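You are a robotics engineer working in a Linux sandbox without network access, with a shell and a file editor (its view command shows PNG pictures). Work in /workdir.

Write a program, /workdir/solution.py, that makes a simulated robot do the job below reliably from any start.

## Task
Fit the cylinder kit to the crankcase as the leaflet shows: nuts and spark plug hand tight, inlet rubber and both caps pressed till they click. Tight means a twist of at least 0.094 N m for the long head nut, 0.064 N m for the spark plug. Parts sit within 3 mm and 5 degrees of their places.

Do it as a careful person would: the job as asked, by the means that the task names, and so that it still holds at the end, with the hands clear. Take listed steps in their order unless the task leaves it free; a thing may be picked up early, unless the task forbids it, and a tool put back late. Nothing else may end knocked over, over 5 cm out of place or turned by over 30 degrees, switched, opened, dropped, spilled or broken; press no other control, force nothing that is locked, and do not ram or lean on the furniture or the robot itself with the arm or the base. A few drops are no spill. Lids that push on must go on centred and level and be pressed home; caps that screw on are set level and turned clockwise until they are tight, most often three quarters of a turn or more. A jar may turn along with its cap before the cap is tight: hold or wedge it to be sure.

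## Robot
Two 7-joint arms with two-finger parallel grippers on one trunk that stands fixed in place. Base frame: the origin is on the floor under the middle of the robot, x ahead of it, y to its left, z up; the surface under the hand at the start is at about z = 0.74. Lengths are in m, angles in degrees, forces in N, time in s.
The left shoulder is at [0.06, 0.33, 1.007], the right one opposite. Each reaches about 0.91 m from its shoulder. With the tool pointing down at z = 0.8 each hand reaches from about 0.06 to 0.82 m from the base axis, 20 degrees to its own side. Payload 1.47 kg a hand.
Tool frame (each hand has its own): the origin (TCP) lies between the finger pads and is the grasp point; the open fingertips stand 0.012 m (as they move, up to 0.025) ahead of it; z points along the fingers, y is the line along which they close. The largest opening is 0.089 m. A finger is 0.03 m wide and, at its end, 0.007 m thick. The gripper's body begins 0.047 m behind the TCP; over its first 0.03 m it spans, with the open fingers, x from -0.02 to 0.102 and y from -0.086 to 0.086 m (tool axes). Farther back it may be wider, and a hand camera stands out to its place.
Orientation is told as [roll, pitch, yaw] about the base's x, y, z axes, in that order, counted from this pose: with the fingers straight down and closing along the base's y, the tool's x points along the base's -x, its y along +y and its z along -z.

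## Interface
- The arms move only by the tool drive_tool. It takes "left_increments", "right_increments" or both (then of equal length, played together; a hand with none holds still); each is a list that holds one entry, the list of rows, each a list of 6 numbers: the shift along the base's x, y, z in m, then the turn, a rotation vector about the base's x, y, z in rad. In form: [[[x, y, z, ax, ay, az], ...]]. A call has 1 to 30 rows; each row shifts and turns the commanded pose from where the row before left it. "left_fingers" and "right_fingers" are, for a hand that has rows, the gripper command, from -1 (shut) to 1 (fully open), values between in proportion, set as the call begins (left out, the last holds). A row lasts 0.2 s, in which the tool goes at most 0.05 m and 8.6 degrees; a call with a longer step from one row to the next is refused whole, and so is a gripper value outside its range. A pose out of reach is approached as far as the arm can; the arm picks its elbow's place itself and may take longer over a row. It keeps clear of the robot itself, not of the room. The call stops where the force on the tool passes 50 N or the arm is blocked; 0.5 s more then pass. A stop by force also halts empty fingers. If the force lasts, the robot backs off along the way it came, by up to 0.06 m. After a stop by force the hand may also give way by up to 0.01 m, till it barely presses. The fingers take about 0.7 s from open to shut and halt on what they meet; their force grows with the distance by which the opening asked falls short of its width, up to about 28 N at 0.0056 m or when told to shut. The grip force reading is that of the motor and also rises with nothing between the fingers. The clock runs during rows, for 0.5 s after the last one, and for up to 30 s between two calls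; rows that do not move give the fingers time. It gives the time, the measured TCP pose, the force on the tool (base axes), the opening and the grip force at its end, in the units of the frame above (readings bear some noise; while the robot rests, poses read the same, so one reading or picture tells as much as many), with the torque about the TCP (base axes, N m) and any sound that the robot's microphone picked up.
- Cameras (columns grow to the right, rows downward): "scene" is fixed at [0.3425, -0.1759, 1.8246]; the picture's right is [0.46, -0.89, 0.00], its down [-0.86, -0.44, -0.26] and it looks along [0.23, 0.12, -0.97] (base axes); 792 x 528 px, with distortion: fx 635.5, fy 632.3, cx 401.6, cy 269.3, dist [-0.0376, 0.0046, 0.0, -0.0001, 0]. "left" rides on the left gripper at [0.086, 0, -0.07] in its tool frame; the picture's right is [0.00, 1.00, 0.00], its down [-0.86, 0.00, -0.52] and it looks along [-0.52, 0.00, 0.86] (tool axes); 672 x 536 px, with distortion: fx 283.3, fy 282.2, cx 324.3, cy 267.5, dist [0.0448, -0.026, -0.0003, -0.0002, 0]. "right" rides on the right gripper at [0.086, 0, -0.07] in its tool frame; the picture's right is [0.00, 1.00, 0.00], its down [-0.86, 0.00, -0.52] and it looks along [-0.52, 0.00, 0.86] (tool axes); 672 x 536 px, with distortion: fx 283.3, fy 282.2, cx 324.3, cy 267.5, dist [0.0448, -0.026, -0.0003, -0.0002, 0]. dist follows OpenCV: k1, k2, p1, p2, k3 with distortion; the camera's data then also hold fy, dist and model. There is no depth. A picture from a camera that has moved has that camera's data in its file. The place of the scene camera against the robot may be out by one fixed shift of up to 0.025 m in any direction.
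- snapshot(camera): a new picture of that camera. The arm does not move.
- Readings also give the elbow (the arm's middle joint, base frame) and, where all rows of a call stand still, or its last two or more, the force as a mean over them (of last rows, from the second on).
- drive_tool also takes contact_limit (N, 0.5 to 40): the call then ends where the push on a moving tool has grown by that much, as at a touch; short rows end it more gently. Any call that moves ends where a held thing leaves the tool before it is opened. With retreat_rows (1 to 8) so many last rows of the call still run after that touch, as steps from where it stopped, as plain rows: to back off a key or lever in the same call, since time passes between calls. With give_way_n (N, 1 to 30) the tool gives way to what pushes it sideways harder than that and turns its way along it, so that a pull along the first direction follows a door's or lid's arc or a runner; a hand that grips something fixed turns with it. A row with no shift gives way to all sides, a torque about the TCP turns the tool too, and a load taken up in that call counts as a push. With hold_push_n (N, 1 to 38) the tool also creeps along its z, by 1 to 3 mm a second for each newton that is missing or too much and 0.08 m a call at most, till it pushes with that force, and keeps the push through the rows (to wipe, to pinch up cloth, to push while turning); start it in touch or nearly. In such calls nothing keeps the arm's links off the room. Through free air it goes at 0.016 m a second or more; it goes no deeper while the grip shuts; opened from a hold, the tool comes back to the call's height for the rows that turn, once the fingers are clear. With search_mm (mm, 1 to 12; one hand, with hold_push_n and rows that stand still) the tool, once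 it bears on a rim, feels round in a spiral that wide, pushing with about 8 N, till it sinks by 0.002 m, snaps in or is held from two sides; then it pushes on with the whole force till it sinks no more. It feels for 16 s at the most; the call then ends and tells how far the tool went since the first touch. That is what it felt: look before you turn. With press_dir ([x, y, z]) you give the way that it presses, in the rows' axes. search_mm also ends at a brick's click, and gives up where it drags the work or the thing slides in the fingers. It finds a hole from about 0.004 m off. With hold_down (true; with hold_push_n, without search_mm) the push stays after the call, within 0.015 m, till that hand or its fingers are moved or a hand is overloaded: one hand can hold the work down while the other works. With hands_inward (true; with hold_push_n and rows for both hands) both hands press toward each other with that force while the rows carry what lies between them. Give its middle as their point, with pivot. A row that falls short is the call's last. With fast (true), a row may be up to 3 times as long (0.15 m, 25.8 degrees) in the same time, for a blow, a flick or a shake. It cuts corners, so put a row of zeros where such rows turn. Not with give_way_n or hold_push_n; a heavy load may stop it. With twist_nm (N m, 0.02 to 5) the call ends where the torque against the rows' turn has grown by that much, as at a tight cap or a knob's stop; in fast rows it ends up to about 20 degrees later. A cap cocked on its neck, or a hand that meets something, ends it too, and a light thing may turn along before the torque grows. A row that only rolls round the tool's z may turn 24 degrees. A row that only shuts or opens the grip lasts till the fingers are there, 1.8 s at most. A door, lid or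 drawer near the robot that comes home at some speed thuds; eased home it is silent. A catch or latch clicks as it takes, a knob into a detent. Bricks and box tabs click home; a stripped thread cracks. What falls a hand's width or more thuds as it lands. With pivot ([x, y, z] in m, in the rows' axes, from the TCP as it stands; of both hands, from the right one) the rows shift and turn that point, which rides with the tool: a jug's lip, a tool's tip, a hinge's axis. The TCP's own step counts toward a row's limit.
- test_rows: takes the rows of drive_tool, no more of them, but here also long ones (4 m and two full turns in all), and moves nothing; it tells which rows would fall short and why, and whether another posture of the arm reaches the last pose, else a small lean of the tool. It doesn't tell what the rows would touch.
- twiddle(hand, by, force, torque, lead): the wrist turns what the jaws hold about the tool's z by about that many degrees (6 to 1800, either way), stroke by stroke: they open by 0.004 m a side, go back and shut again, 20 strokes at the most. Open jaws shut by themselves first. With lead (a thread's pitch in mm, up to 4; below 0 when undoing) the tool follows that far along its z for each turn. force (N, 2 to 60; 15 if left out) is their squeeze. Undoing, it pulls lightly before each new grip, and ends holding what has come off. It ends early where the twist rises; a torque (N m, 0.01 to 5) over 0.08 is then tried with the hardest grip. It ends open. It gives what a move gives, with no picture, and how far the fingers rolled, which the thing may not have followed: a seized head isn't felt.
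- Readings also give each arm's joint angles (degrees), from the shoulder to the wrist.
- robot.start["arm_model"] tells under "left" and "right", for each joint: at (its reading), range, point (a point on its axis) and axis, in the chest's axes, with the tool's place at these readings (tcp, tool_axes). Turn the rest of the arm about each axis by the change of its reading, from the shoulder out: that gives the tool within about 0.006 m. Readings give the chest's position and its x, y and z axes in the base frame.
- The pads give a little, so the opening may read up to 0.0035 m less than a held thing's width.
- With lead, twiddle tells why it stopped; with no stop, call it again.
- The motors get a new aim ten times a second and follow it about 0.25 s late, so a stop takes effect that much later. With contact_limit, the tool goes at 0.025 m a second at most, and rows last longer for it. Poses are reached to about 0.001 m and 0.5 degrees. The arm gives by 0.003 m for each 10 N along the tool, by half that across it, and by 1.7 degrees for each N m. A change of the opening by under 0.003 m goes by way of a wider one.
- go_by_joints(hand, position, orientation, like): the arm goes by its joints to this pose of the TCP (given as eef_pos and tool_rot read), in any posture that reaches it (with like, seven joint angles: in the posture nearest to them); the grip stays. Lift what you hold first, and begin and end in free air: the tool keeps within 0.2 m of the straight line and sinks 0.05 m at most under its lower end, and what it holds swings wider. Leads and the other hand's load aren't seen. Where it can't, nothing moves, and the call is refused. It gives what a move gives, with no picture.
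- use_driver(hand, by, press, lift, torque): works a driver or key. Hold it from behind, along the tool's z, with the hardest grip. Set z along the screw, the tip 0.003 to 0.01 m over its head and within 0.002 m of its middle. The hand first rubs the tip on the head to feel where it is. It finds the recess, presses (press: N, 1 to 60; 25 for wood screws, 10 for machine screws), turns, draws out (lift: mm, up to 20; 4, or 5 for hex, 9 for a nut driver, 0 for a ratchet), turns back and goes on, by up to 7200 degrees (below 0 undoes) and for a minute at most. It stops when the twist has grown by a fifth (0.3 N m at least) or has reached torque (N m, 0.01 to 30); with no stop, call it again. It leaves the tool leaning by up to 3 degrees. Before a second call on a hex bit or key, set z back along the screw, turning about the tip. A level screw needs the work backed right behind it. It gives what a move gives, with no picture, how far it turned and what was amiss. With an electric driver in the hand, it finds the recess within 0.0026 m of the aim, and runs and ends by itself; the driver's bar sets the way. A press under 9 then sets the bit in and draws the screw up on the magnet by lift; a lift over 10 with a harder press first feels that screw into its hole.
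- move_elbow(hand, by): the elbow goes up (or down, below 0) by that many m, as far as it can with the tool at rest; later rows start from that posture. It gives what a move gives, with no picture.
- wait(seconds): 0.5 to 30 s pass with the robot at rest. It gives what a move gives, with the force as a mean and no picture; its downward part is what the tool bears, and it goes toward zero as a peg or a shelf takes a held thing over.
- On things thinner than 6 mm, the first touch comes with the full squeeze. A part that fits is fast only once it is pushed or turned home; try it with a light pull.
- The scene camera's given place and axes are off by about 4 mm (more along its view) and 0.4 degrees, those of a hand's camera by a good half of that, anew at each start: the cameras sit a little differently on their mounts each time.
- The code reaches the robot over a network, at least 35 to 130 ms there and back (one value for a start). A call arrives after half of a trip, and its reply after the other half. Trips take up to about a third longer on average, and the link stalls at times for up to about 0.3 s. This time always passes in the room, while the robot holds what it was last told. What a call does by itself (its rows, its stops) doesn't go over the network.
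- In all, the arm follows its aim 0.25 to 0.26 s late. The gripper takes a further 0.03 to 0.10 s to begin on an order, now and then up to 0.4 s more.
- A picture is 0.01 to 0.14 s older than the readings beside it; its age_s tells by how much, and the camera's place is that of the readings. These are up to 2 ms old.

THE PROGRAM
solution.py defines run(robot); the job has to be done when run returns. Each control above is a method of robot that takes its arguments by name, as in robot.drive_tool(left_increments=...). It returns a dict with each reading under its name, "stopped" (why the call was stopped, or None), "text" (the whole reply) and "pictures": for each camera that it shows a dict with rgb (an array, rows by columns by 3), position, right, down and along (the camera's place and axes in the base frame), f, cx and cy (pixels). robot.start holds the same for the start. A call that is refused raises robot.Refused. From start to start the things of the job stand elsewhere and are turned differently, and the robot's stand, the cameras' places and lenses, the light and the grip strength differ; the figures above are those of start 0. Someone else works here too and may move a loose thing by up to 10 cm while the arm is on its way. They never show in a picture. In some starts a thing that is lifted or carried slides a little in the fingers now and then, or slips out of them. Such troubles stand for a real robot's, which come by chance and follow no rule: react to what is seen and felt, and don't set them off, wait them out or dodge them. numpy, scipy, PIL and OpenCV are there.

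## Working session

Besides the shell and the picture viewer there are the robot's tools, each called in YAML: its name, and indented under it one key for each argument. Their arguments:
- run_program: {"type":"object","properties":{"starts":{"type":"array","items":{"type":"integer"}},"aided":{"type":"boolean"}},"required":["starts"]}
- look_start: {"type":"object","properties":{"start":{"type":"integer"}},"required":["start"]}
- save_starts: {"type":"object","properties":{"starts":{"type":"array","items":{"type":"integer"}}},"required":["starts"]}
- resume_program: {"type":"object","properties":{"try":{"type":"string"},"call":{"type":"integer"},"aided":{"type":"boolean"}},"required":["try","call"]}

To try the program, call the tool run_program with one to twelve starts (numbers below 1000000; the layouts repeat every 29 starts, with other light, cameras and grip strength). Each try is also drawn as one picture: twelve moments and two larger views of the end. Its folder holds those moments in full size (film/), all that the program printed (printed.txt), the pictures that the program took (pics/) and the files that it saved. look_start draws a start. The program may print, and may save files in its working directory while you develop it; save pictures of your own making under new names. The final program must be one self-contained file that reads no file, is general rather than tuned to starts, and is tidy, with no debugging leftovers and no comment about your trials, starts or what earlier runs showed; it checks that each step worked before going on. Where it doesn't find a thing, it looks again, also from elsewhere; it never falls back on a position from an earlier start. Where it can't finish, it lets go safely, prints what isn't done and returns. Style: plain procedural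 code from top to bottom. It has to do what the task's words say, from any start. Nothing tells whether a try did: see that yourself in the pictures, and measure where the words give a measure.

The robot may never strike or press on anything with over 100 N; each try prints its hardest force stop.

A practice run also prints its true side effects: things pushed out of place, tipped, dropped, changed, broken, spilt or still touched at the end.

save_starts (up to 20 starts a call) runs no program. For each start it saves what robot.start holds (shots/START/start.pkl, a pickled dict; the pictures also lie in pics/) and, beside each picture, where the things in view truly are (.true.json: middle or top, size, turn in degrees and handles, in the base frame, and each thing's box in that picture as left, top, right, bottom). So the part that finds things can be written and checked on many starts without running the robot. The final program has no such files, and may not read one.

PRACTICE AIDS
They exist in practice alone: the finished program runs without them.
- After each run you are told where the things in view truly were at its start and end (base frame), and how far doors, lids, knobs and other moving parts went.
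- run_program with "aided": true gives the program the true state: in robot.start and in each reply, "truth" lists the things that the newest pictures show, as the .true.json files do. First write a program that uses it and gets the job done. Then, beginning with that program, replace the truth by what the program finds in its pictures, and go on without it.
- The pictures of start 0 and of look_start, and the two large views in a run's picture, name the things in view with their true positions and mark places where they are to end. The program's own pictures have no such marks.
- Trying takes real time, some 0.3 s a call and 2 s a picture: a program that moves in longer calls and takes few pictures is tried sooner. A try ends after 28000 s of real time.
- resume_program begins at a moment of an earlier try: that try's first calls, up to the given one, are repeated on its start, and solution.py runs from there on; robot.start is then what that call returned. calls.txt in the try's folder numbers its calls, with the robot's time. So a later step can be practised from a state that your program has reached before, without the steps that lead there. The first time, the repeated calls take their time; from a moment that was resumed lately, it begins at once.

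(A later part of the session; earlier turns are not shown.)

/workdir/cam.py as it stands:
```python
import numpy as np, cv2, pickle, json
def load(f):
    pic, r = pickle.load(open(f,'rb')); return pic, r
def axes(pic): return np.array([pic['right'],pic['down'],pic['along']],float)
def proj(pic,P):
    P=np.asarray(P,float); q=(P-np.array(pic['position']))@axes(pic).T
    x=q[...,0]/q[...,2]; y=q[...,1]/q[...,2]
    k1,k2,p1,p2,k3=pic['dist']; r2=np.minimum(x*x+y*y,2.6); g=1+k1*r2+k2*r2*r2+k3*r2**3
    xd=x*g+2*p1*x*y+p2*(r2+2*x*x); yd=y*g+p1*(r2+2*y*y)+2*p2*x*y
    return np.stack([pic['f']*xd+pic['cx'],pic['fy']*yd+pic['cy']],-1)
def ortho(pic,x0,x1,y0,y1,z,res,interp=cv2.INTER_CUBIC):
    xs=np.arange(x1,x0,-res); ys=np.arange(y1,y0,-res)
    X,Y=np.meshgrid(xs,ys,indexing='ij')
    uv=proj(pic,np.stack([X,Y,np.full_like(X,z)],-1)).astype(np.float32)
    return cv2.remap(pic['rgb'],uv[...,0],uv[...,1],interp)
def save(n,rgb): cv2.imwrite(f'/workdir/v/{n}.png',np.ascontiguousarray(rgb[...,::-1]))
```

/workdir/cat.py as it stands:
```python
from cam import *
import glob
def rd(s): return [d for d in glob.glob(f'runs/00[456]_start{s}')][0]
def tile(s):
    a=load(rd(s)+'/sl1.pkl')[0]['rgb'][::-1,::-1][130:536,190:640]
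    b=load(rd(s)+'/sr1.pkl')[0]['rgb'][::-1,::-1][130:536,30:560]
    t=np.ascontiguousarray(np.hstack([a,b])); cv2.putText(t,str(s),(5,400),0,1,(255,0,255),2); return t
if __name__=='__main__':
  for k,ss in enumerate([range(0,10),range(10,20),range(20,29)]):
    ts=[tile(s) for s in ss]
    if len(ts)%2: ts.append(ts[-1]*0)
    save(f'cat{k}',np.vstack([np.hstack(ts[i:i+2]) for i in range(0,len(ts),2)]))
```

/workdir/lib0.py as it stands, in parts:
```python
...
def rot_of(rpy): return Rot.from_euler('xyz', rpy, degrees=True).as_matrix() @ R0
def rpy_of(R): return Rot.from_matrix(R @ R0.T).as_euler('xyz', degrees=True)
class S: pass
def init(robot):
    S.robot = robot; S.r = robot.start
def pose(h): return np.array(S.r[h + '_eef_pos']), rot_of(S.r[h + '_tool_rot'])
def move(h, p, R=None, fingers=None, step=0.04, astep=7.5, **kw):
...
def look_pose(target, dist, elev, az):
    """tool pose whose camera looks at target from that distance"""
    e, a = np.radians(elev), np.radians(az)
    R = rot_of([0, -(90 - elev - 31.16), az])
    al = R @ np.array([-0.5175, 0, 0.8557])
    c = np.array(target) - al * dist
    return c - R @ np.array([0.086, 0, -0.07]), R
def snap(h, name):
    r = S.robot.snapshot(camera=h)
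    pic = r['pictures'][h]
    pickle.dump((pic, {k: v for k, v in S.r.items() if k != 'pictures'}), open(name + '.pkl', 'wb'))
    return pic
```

View /workdir/v/cat0.png

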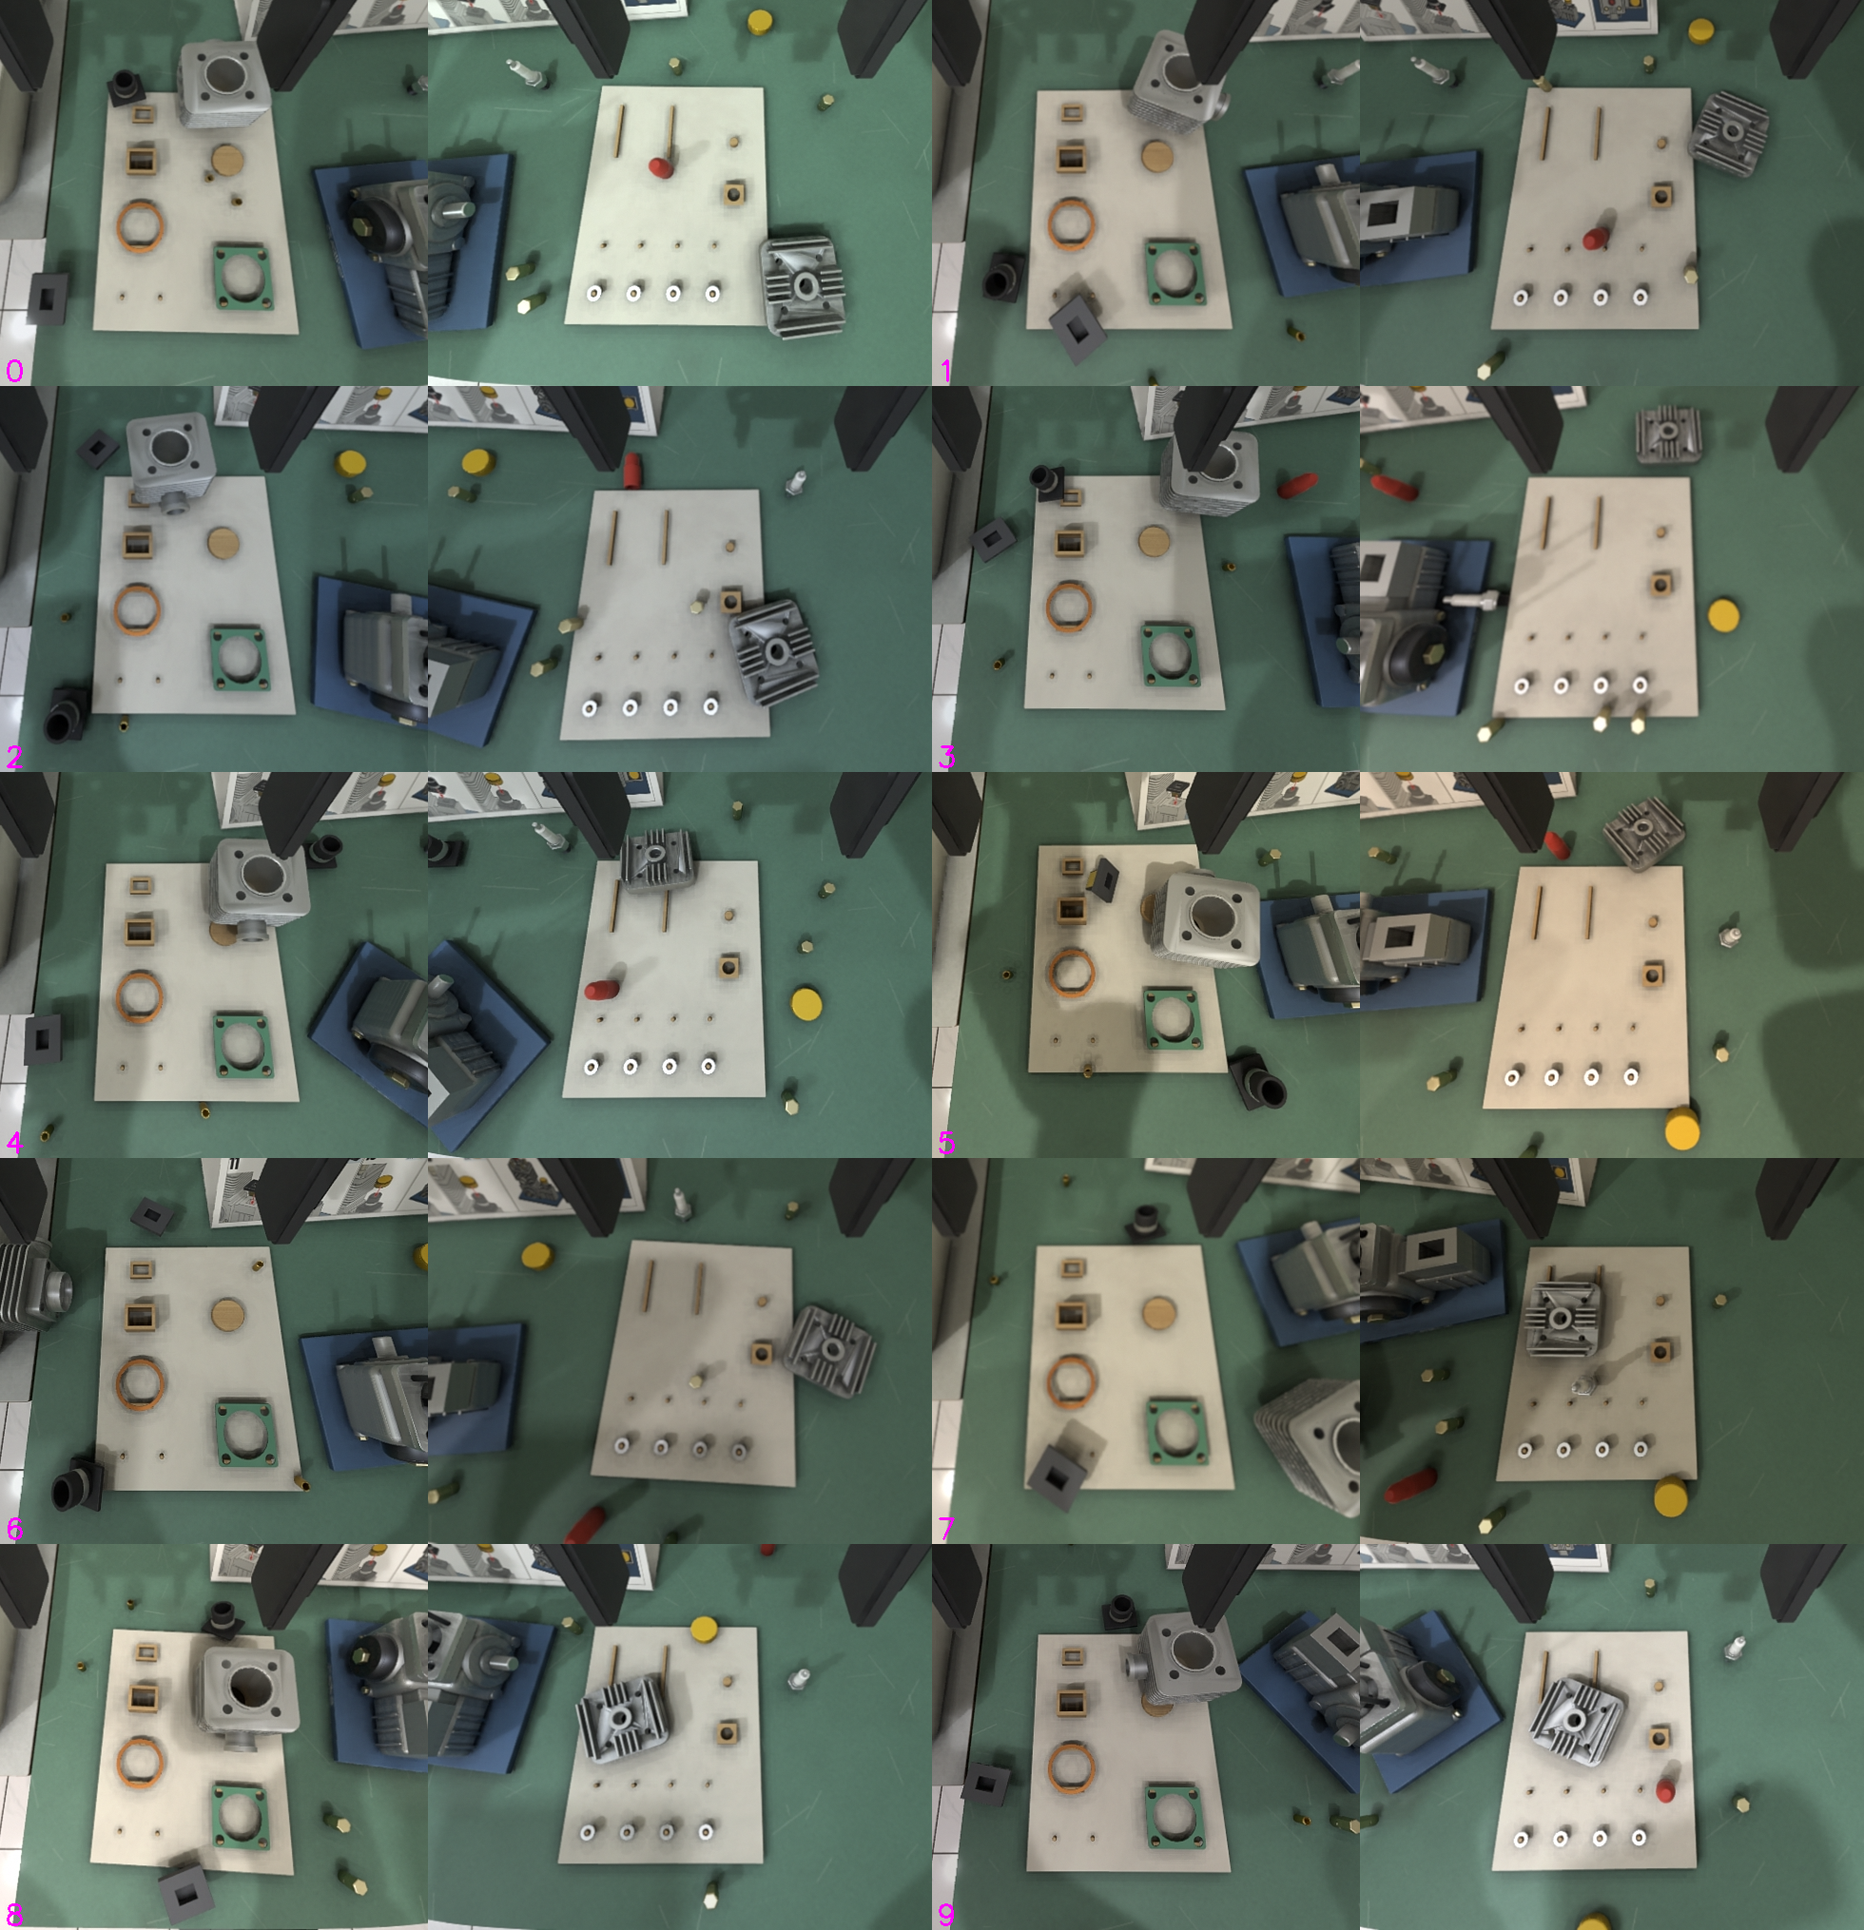

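View /workdir/v/cat1.png

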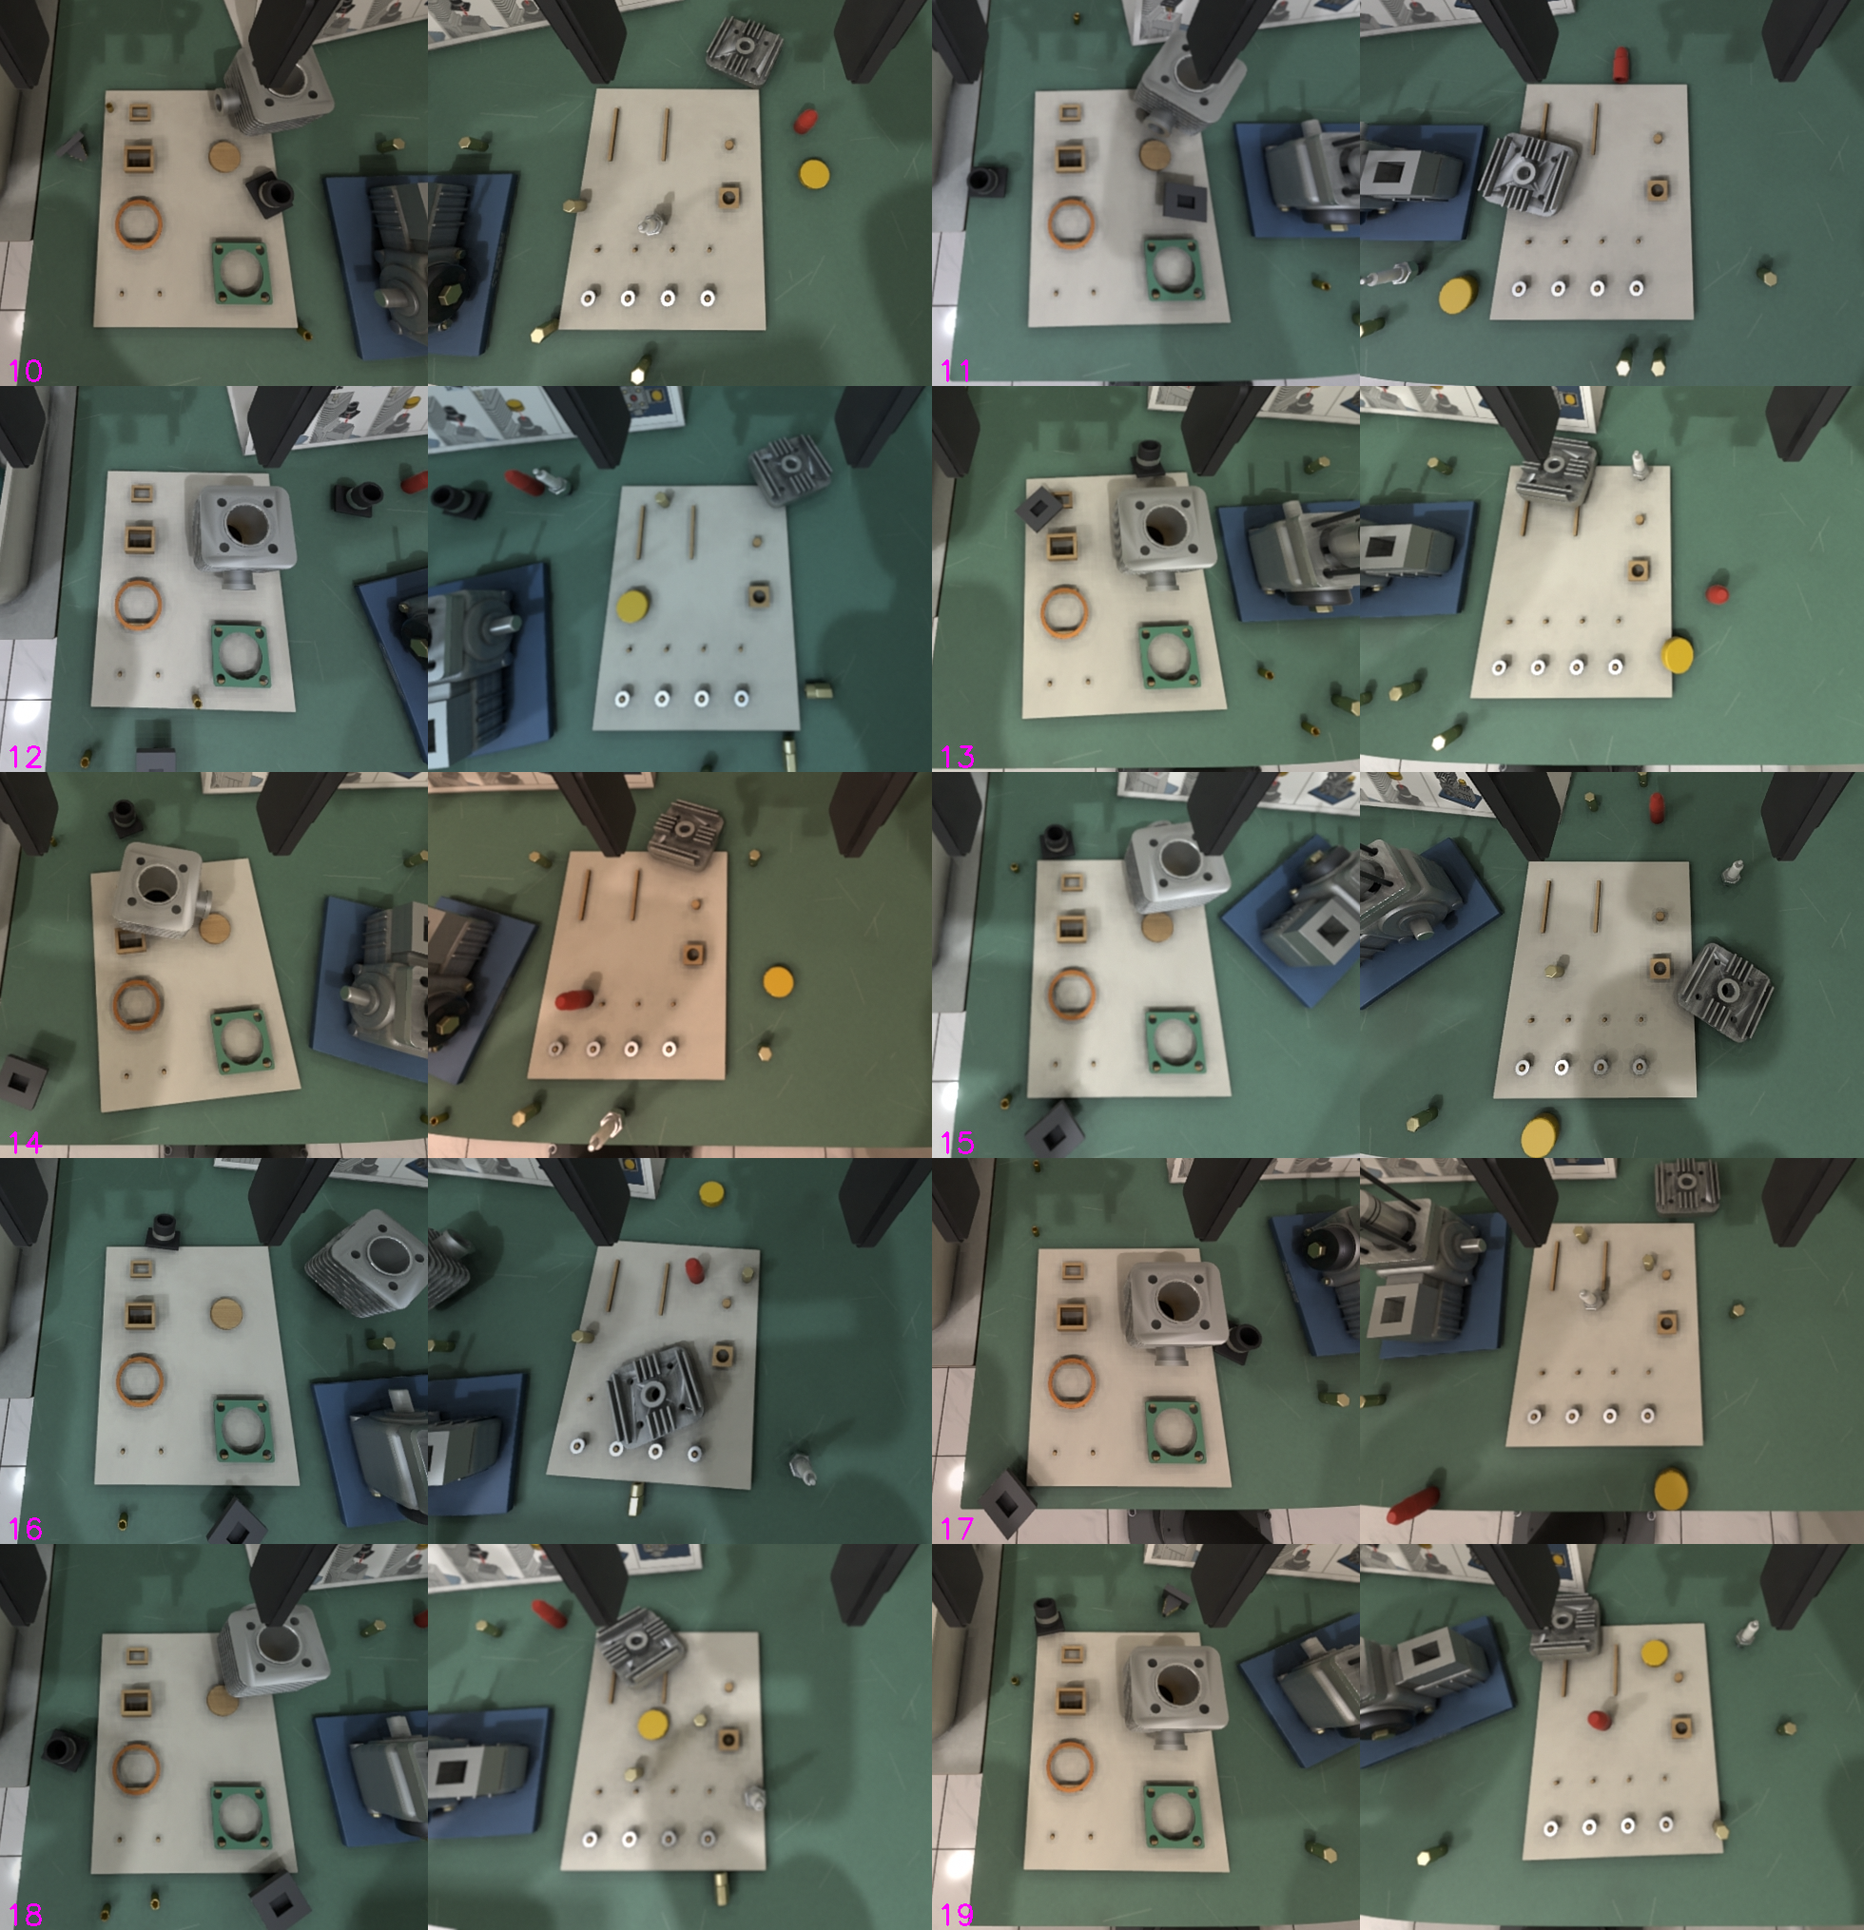

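View /workdir/v/cat2.png

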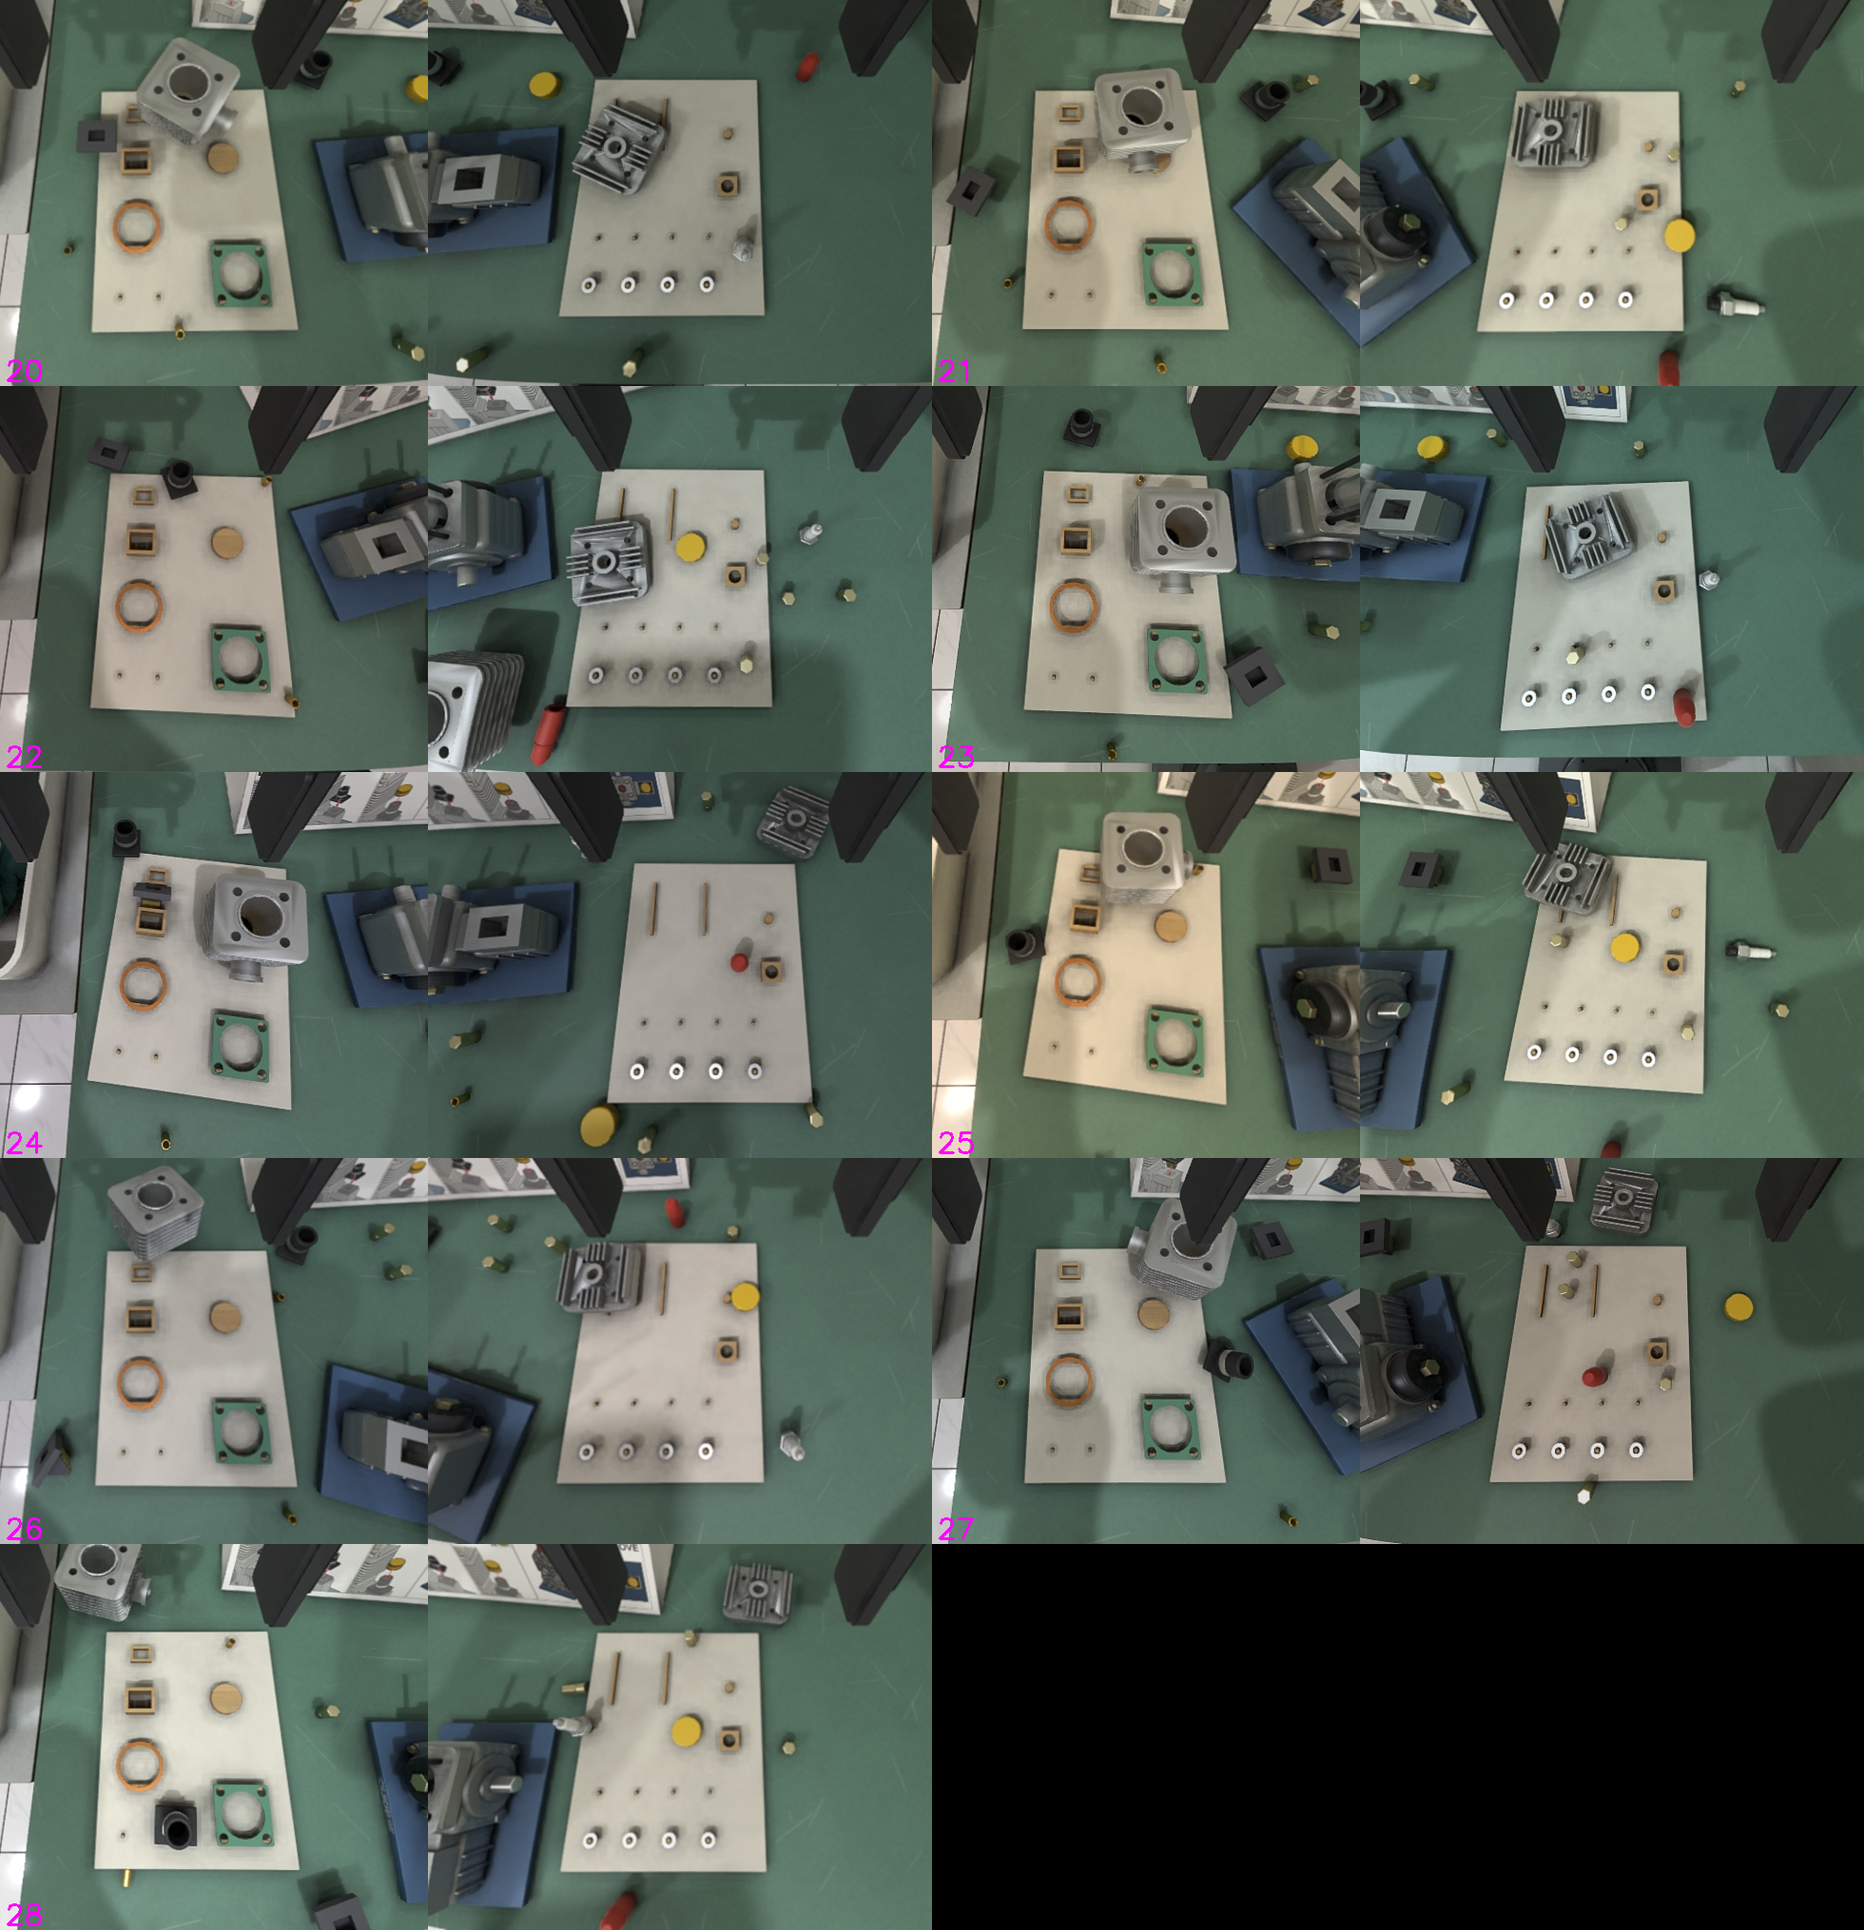

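```bash
cd /workdir
ls -ld --time-style=full-iso runs/005*/film.png runs/005*/printed.txt | awk '{print $7,$9}' | sort | head -30
python3 -c "
from cam import *
from cat import rd
from lib0 import *
np.set_printoptions(precision=4,suppress=True)
for s in (0,1,2):
  for n in ('sl0','sl1','sr0','sr1','sr2','sr3'):
    pic,r=load(rd(s)+f'/{n}.pkl'); h='left' if n[1]=='l' else 'right'
    R=rot_of(r[h+'_tool_rot']); p=np.array(r[h+'_eef_pos'])
    print(s,n,R.T@(pic['position']-p), R.T@pic['along'], R.T@pic['right'], pic['f'],pic['fy'],pic['cx'],pic['cy'],pic['dist'], pic['age_s'])
ims=[]
for s in (9,15):
  pic,r=load(rd(s)+'/sr0.pkl'); a=ortho(pic,0.1,1.0,-0.9,0.1,0.74,0.002)
  pic,r=load(rd(s)+'/sl0.pkl'); b=ortho(pic,0.1,1.0,0.1,0.9,0.74,0.002)
  im=np.ascontiguousarray(np.hstack([b,a]))
  for y in np.arange(-0.8,0.81,0.1): cv2.putText(im,f'|{y:.1f}',(int((0.9-y)/0.002)-2,440),0,0.4,(255,255,0),1)
  for x in np.arange(0.2,1,0.1): cv2.putText(im,f'_{x:.1f}',(0,int((1-x)/0.002)),0,0.4,(255,255,0),1)
  ims.append(im)
save('a',np.vstack(ims))
"
```

```text
00:00:00.000000000 runs/005_start12/film.png
00:00:00.000000000 runs/005_start13/film.png
00:00:00.000000000 runs/005_start14/film.png
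00:00:00.000000000 runs/005_start15/film.png
00:00:00.000000000 runs/005_start16/film.png
00:00:00.000000000 runs/005_start17/film.png
00:00:00.000000000 runs/005_start18/film.png
00:00:00.000000000 runs/005_start19/film.png
00:00:00.000000000 runs/005_start20/film.png
00:00:00.000000000 runs/005_start21/film.png
00:00:00.000000000 runs/005_start22/film.png
00:00:00.000000000 runs/005_start23/film.png
05:53:24.796719038 runs/005_start21/printed.txt
05:53:25.495069606 runs/005_start17/printed.txt
05:53:26.208640684 runs/005_start18/printed.txt
05:53:27.731534323 runs/005_start19/printed.txt
05:53:55.894406464 runs/005_start15/printed.txt
05:53:56.071457164 runs/005_start16/printed.txt
05:53:56.261548072 runs/005_start20/printed.txt
05:53:58.326069519 runs/005_start22/printed.txt
05:54:25.217479207 runs/005_start23/printed.txt
05:54:25.997944090 runs/005_start12/printed.txt
05:54:26.120654403 runs/005_start14/printed.txt
05:54:26.527133008 runs/005_start13/printed.txt
0 sl0 [ 0.086  -0.0006 -0.0702] [-0.5171  0.0001  0.8559] [-0.0013  1.     -0.0009] 283.3 282.2 324.3 267.5 [ 0.0448 -0.026  -0.0003 -0.0002  0.    ] 0.028
0 sl1 [ 0.0861 -0.0004 -0.0704] [-0.518   0.0014  0.8554] [ 0.0003  1.     -0.0015] 283.3 282.2 324.3 267.5 [ 0.0448 -0.026  -0.0003 -0.0002  0.    ] 0.027
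0 sr0 [ 0.0846 -0.0009 -0.0703] [-0.5178  0.0001  0.8554] [-0.0004  1.     -0.0004] 283.3 282.2 324.3 267.5 [ 0.0448 -0.026  -0.0003 -0.0002  0.    ] 0.045
0 sr1 [ 0.0851 -0.0013 -0.0708] [-0.5181 -0.0001  0.8553] [-0.0006  1.     -0.0002] 283.3 282.2 324.3 267.5 [ 0.0448 -0.026  -0.0003 -0.0002  0.    ] 0.024
0 sr2 [ 0.0847 -0.0006 -0.0709] [-0.5167  0.0003  0.8561] [0.0009 1.     0.0002] 283.3 282.2 324.3 267.5 [ 0.0448 -0.026  -0.0003 -0.0002  0.    ] 0.027
0 sr3 [ 0.0844 -0.001  -0.0708] [-0.5166 -0.0001  0.8562] [-0.0001  1.      0.0001] 283.3 282.2 324.3 267.5 [ 0.0448 -0.026  -0.0003 -0.0002  0.    ] 0.047
1 sl0 [ 0.0855 -0.0001 -0.0707] [-0.5177  0.0011  0.8556] [-0.0004  1.     -0.0014] 283.3 282.2 324.3 267.5 [ 0.0448 -0.026  -0.0003 -0.0002  0.    ] 0.048
1 sl1 [ 0.0853  0.0009 -0.0707] [-0.5186  0.0015  0.8549] [ 0.0008  1.     -0.0014] 283.3 282.2 324.3 267.5 [ 0.0448 -0.026  -0.0003 -0.0002  0.    ] 0.046
1 sr0 [ 0.0857  0.0016 -0.0704] [-0.5179 -0.0004  0.8555] [0.0007 1.     0.0008] 283.3 282.2 324.3 267.5 [ 0.0448 -0.026  -0.0003 -0.0002  0.    ] 0.025
1 sr1 [ 0.0857  0.001  -0.0703] [-0.5181  0.0006  0.8553] [ 0.0003  1.     -0.0006] 283.3 282.2 324.3 267.5 [ 0.0448 -0.026  -0.0003 -0.0002  0.    ] 0.026
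1 sr2 [ 0.0854  0.0014 -0.071 ] [-0.5172 -0.0004  0.8559] [0.0004 1.     0.0006] 283.3 282.2 324.3 267.5 [ 0.0448 -0.026  -0.0003 -0.0002  0.    ] 0.051
1 sr3 [ 0.0852  0.0009 -0.0705] [-0.5175  0.0007  0.8557] [ 0.0011  1.     -0.0001] 283.3 282.2 324.3 267.5 [ 0.0448 -0.026  -0.0003 -0.0002  0.    ] 0.029
2 sl0 [ 0.0857 -0.0003 -0.0705] [-0.5173  0.0002  0.8558] [ 0.0002  1.     -0.0001] 283.3 282.2 324.3 267.5 [ 0.0448 -0.026  -0.0003 -0.0002  0.    ] 0.016
2 sl1 [ 0.0861 -0.0002 -0.0704] [-0.517  -0.0008  0.856 ] [0.0004 1.     0.0012] 283.3 282.2 324.3 267.5 [ 0.0448 -0.026  -0.0003 -0.0002  0.    ] 0.036
2 sr0 [ 0.0867 -0.0008 -0.0701] [-0.5178  0.      0.8555] [0.0006 1.     0.0004] 283.3 282.2 324.3 267.5 [ 0.0448 -0.026  -0.0003 -0.0002  0.    ] 0.04
2 sr1 [ 0.0867 -0.0007 -0.07  ] [-0.5174  0.0001  0.8558] [-0.0002  1.     -0.0001] 283.3 282.2 324.3 267.5 [ 0.0448 -0.026  -0.0003 -0.0002  0.    ] 0.026
2 sr2 [ 0.0864 -0.0008 -0.07  ] [-0.5175  0.0003  0.8557] [ 0.      1.     -0.0003] 283.3 282.2 324.3 267.5 [ 0.0448 -0.026  -0.0003 -0.0002  0.    ] 0.026
2 sr3 [ 0.0864 -0.0003 -0.0699] [-0.5179 -0.0008  0.8554] [-0.0005  1.      0.0007] 283.3 282.2 324.3 267.5 [ 0.0448 -0.026  -0.0003 -0.0002  0.    ] 0.016
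```

View /workdir/v/a.png

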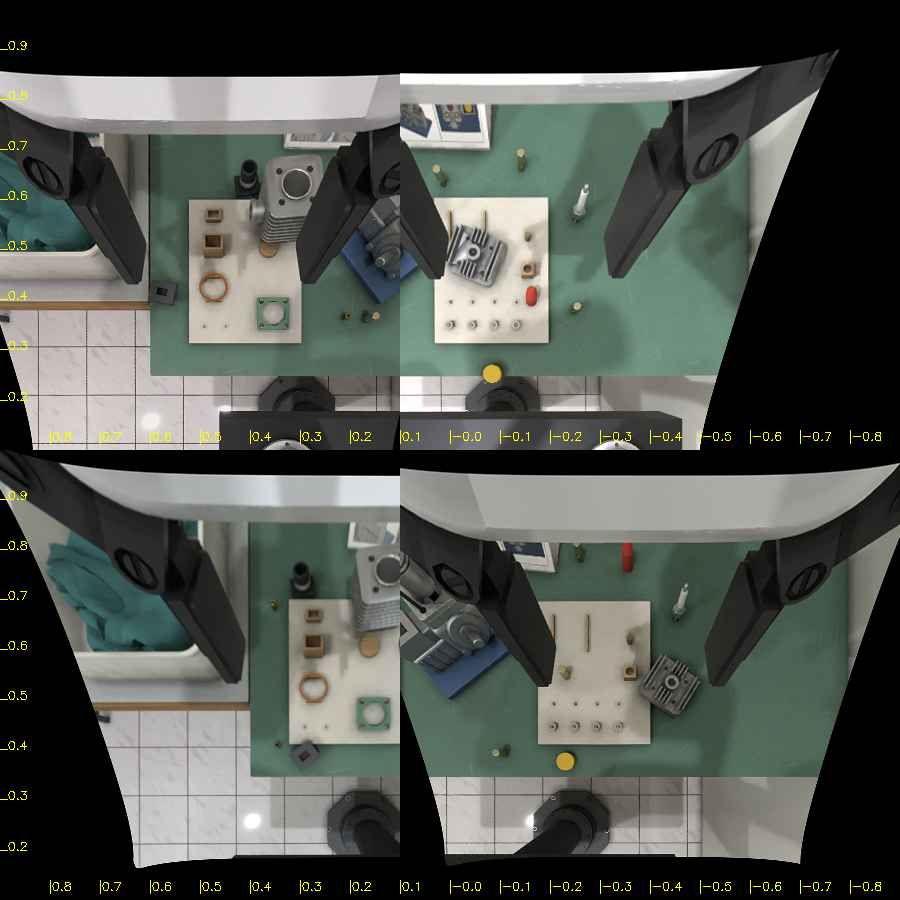

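```bash
cd /workdir; cat lib0.py > solution.py; cat >> solution.py <<'E'
def run(robot):
    np.set_printoptions(precision=2,suppress=True,linewidth=200)
    init(robot)
    h='right'
    rng=np.random.default_rng(0)
    for k in range(4):
        p=np.array([0.5,-0.2,0.95])+rng.uniform(-1,1,3)*[0.1,0.1,0.05]; R=rot_of([0,0,-rng.uniform(0,120)])
        for it in range(4):
            move(h,p,R); a,Ra=pose(h)
            S.r=robot.wait(seconds=0.5); b,Rb=pose(h)
            s=''
            if it in(0,3):
                pic=robot.snapshot(camera=h)['pictures'][h]; s=str(1000*Rb.T@(pic['position']-b))+str(1000*Rb.T@pic['along'])
            print(k,it,1000*(a-p),1000*(b-p),np.degrees(Rot.from_matrix(Rb@R.T).as_rotvec()),s)
    for i in range(8):
        S.r=robot.drive_tool(right_increments=[[[0.0003,0,0,0,0,0],[0]*6]]); print(1000*(pose(h)[0]-b))
    print(S.r['text'])
    # fingertips against the table
    move(h,[0.55,-0.48,0.85],rot_of([0,0,-90]))
    for f in (1,0.8,0.5,0,-0.5,-0.8,-1):
        move(h,[0.55,-0.48,0.775],rot_of([0,0,-90]),fingers=f)
        r=move(h,[0.55,-0.48,0.745],contact_limit=3,step=0.001)
        print(f,r['right_width'],r['right_eef_pos'],r['right_wrist_force'],r['clock'],r['right_grasp_force'])
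        move(h,[0.55,-0.48,0.775])
    print(r['text'])
    move(h,[0.45,-0.25,1.05])
    move('left',[0.45,0.12,1.0],rot_of([0,0,90]))
    p,R=look_pose([0.45,0.12,1.03],0.28,5,90)
    try:
        S.r=robot.go_by_joints(hand=h,position=list(p),orientation=list(rpy_of(R))); print(S.r['text'])
    except robot.Refused as e: print(e)
    for f in (1,0,-1):
        move('left',[0.45,0.12,1.0],fingers=f); S.r=robot.wait(seconds=1); snap(h,f'g{f}'); snap('left',f'gl{f}')
    move('left',[0.45,0.12,1.0],rot_of([0,0,180]),fingers=1); snap(h,'gs')
E
```

```text
(no output)
```

run_program:
  starts: [15]

```text
start 15: the program ran to its end; ended at 141 s after 93 calls; force stops 0; side effects: none; picture: runs/007_start15/film.png
truly, at the start (base frame, m): crankcase stand middle [0.615, -0.034, 0.833], turned 128.0 degrees; hollow dowel middle [0.41, 0.344, 0.748], turned -57.0 degrees; hollow dowel middle [0.681, 0.351, 0.748], turned -178.0 degrees; green base gasket middle [0.468, 0.16, 0.758], turned -90.0 degrees; cylinder barrel middle [0.664, 0.16, 0.791], turned 98.0 degrees; copper head gasket middle [0.518, 0.274, 0.758], turned -90.0 degrees; cylinder head middle [0.524, -0.434, 0.759], turned 58.0 degrees; head washer middle [0.445, -0.21, 0.758], turned -90.0 degrees; head washer middle [0.445, -0.252, 0.758], turned -90.0 degrees; head washer middle [0.445, -0.294, 0.758], turned -90.0 degrees; head washer middle [0.445, -0.336, 0.758], turned -90.0 degrees; reed valve block middle [0.388, 0.29, 0.756], turned 127.0 degrees; long head nut middle [0.545, -0.235, 0.762], turned -73.0 degrees; long head nut middle [0.395, -0.109, 0.753], turned -69.0 degrees; long head nut middle [0.784, -0.259, 0.753], turned -86.0 degrees; long head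 nut middle [0.827, -0.333, 0.753], turned 13.0 degrees
truly, at the end (base frame, m): crankcase stand middle [0.615, -0.034, 0.833], turned 128.0 degrees; hollow dowel middle [0.41, 0.344, 0.748], turned -57.0 degrees; hollow dowel middle [0.681, 0.351, 0.748], turned -178.0 degrees; green base gasket middle [0.468, 0.16, 0.758], turned -90.0 degrees; cylinder barrel middle [0.664, 0.16, 0.791], turned 98.0 degrees; copper head gasket middle [0.518, 0.274, 0.758], turned -90.0 degrees; cylinder head middle [0.52, -0.41, 0.76], turned 67.0 degrees; head washer middle [0.445, -0.208, 0.758], turned -90.0 degrees; head washer middle [0.445, -0.25, 0.758], turned -90.0 degrees; head washer middle [0.445, -0.292, 0.758], turned -90.0 degrees; head washer middle [0.445, -0.334, 0.758], turned -90.0 degrees; reed valve block middle [0.388, 0.29, 0.756], turned 127.0 degrees; long head nut middle [0.395, -0.109, 0.753], turned -69.0 degrees; long head nut middle [0.784, -0.259, 0.753], turned -86.0 degrees; long head nut middle [0.827, -0.333, 0.753], turned 13.0 degrees; spark plug middle [0.666, -0.451, 0.772], turned -77.0 degrees
force on the tool changed by as much as was asked; the commanded pose now lies on the row's line, as far along as the tool got
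0 0.0439 [0.5502, -0.4795, 0.7732] [0.0, 0.3, -1.3] 107.1 0.7
STOP stopped in row 4 (right hand): the force on the tool changed by as much as was asked; the commanded pose now lies on the row's line, as far along as the tool got
-0.5 0.022 [0.5492, -0.4797, 0.7725] [-0.5, 0.4, -0.3] 110.2 0.5
STOP stopped in row 3 (right hand): the force on the tool changed by as much as was asked; the commanded pose now lies on the row's line, as far along as the tool got
-0.8 0.0081 [0.5503, -0.4814, 0.7738] [-0.1, -0.8, -0.1] 113.7 0.6
STOP stopped in row 15 (right hand): the force on the tool changed by as much as was asked; the commanded pose now lies on the row's line, as far along as the tool got
-1 0.0 [0.5489, -0.4803, 0.7644] [-1.5, -0.4, 1.5] 119.5 22.6
clock: 119.5
left_eef_pos: [0.4557, 0.0813, 1.0345]
left_tool_rot: [0.0, 0.0, 0.0]
left_wrist_force: [0.7, 0.0, 0.2]
left_ft_torque: [-0.01, 0.02, -0.01]
left_width: 0.089
left_grasp_force: 0.0
left_joint angles: [28.9, -2.3, 3.3, 108.4, 0.1, 73.9, -147.9]
left_elbow: [0.0952, 0.3069, 1.3015]
right_eef_pos: [0.5489, -0.4803, 0.7644]
right_tool_rot: [0.1, -0.1, -58.5]
right_wrist_force: [-1.5, -0.4, 1.5]
right_ft_torque: [-0.02, 0.03, 0.01]
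right_width: 0.0
right_grasp_force: 22.6
right_joint angles: [-130.5, -90.2, 89.3, 112.7, 90.1, 90.6, 175.2]
right_elbow: [0.2908, -0.1426, 1.0089]
right joints allow a turn about the tool's z of: [0.0, -350.0]
chest position: [-0.0001, 0.0001, 1.007]
chest axes: [[1.0, 0.0, 0.0], [0.0, 1.0, 0.0], [0.0, 0.0, 1.0]]
stopped in row 15 (right hand): the force on the tool changed by as much as was asked; the commanded pose now lies on the row's line, as far along as the tool got
clock: 128.7
left_eef_pos: [0.45, 0.1198, 1.0002]
left_tool_rot: [0.0, -0.3, 90.0]
left_wrist_force: [-0.3, -0.2, 1.2]
left_ft_torque: [0.03, 0.0, -0.01]
left_width: 0.089
left_grasp_force: 0.1
left_joint angles: [23.7, -6.1, 4.5, 118.1, 0.3, 68.1, -61.9]
left_elbow: [0.08, 0.3205, 1.3053]
right_eef_pos: [0.4503, -0.0513, 1.0826]
right_tool_rot: [0.0, -53.7, 90.0]
right_wrist_force: [-1.3, 0.8, 0.9]
right_ft_torque: [-0.01, -0.01, 0.03]
right_width: 0.0
right_grasp_force: 22.8
right_joint angles: [-46.7, -23.9, 51.5, 125.3, 73.8, 82.3, 72.3]
right_elbow: [0.0298, -0.2358, 1.2889]
chest position: [-0.0001, 0.0001, 1.007]
chest axes: [[1.0, 0.0, 0.0], [0.0, 1.0, 0.0], [0.0, 0.0, 1.0]]
```

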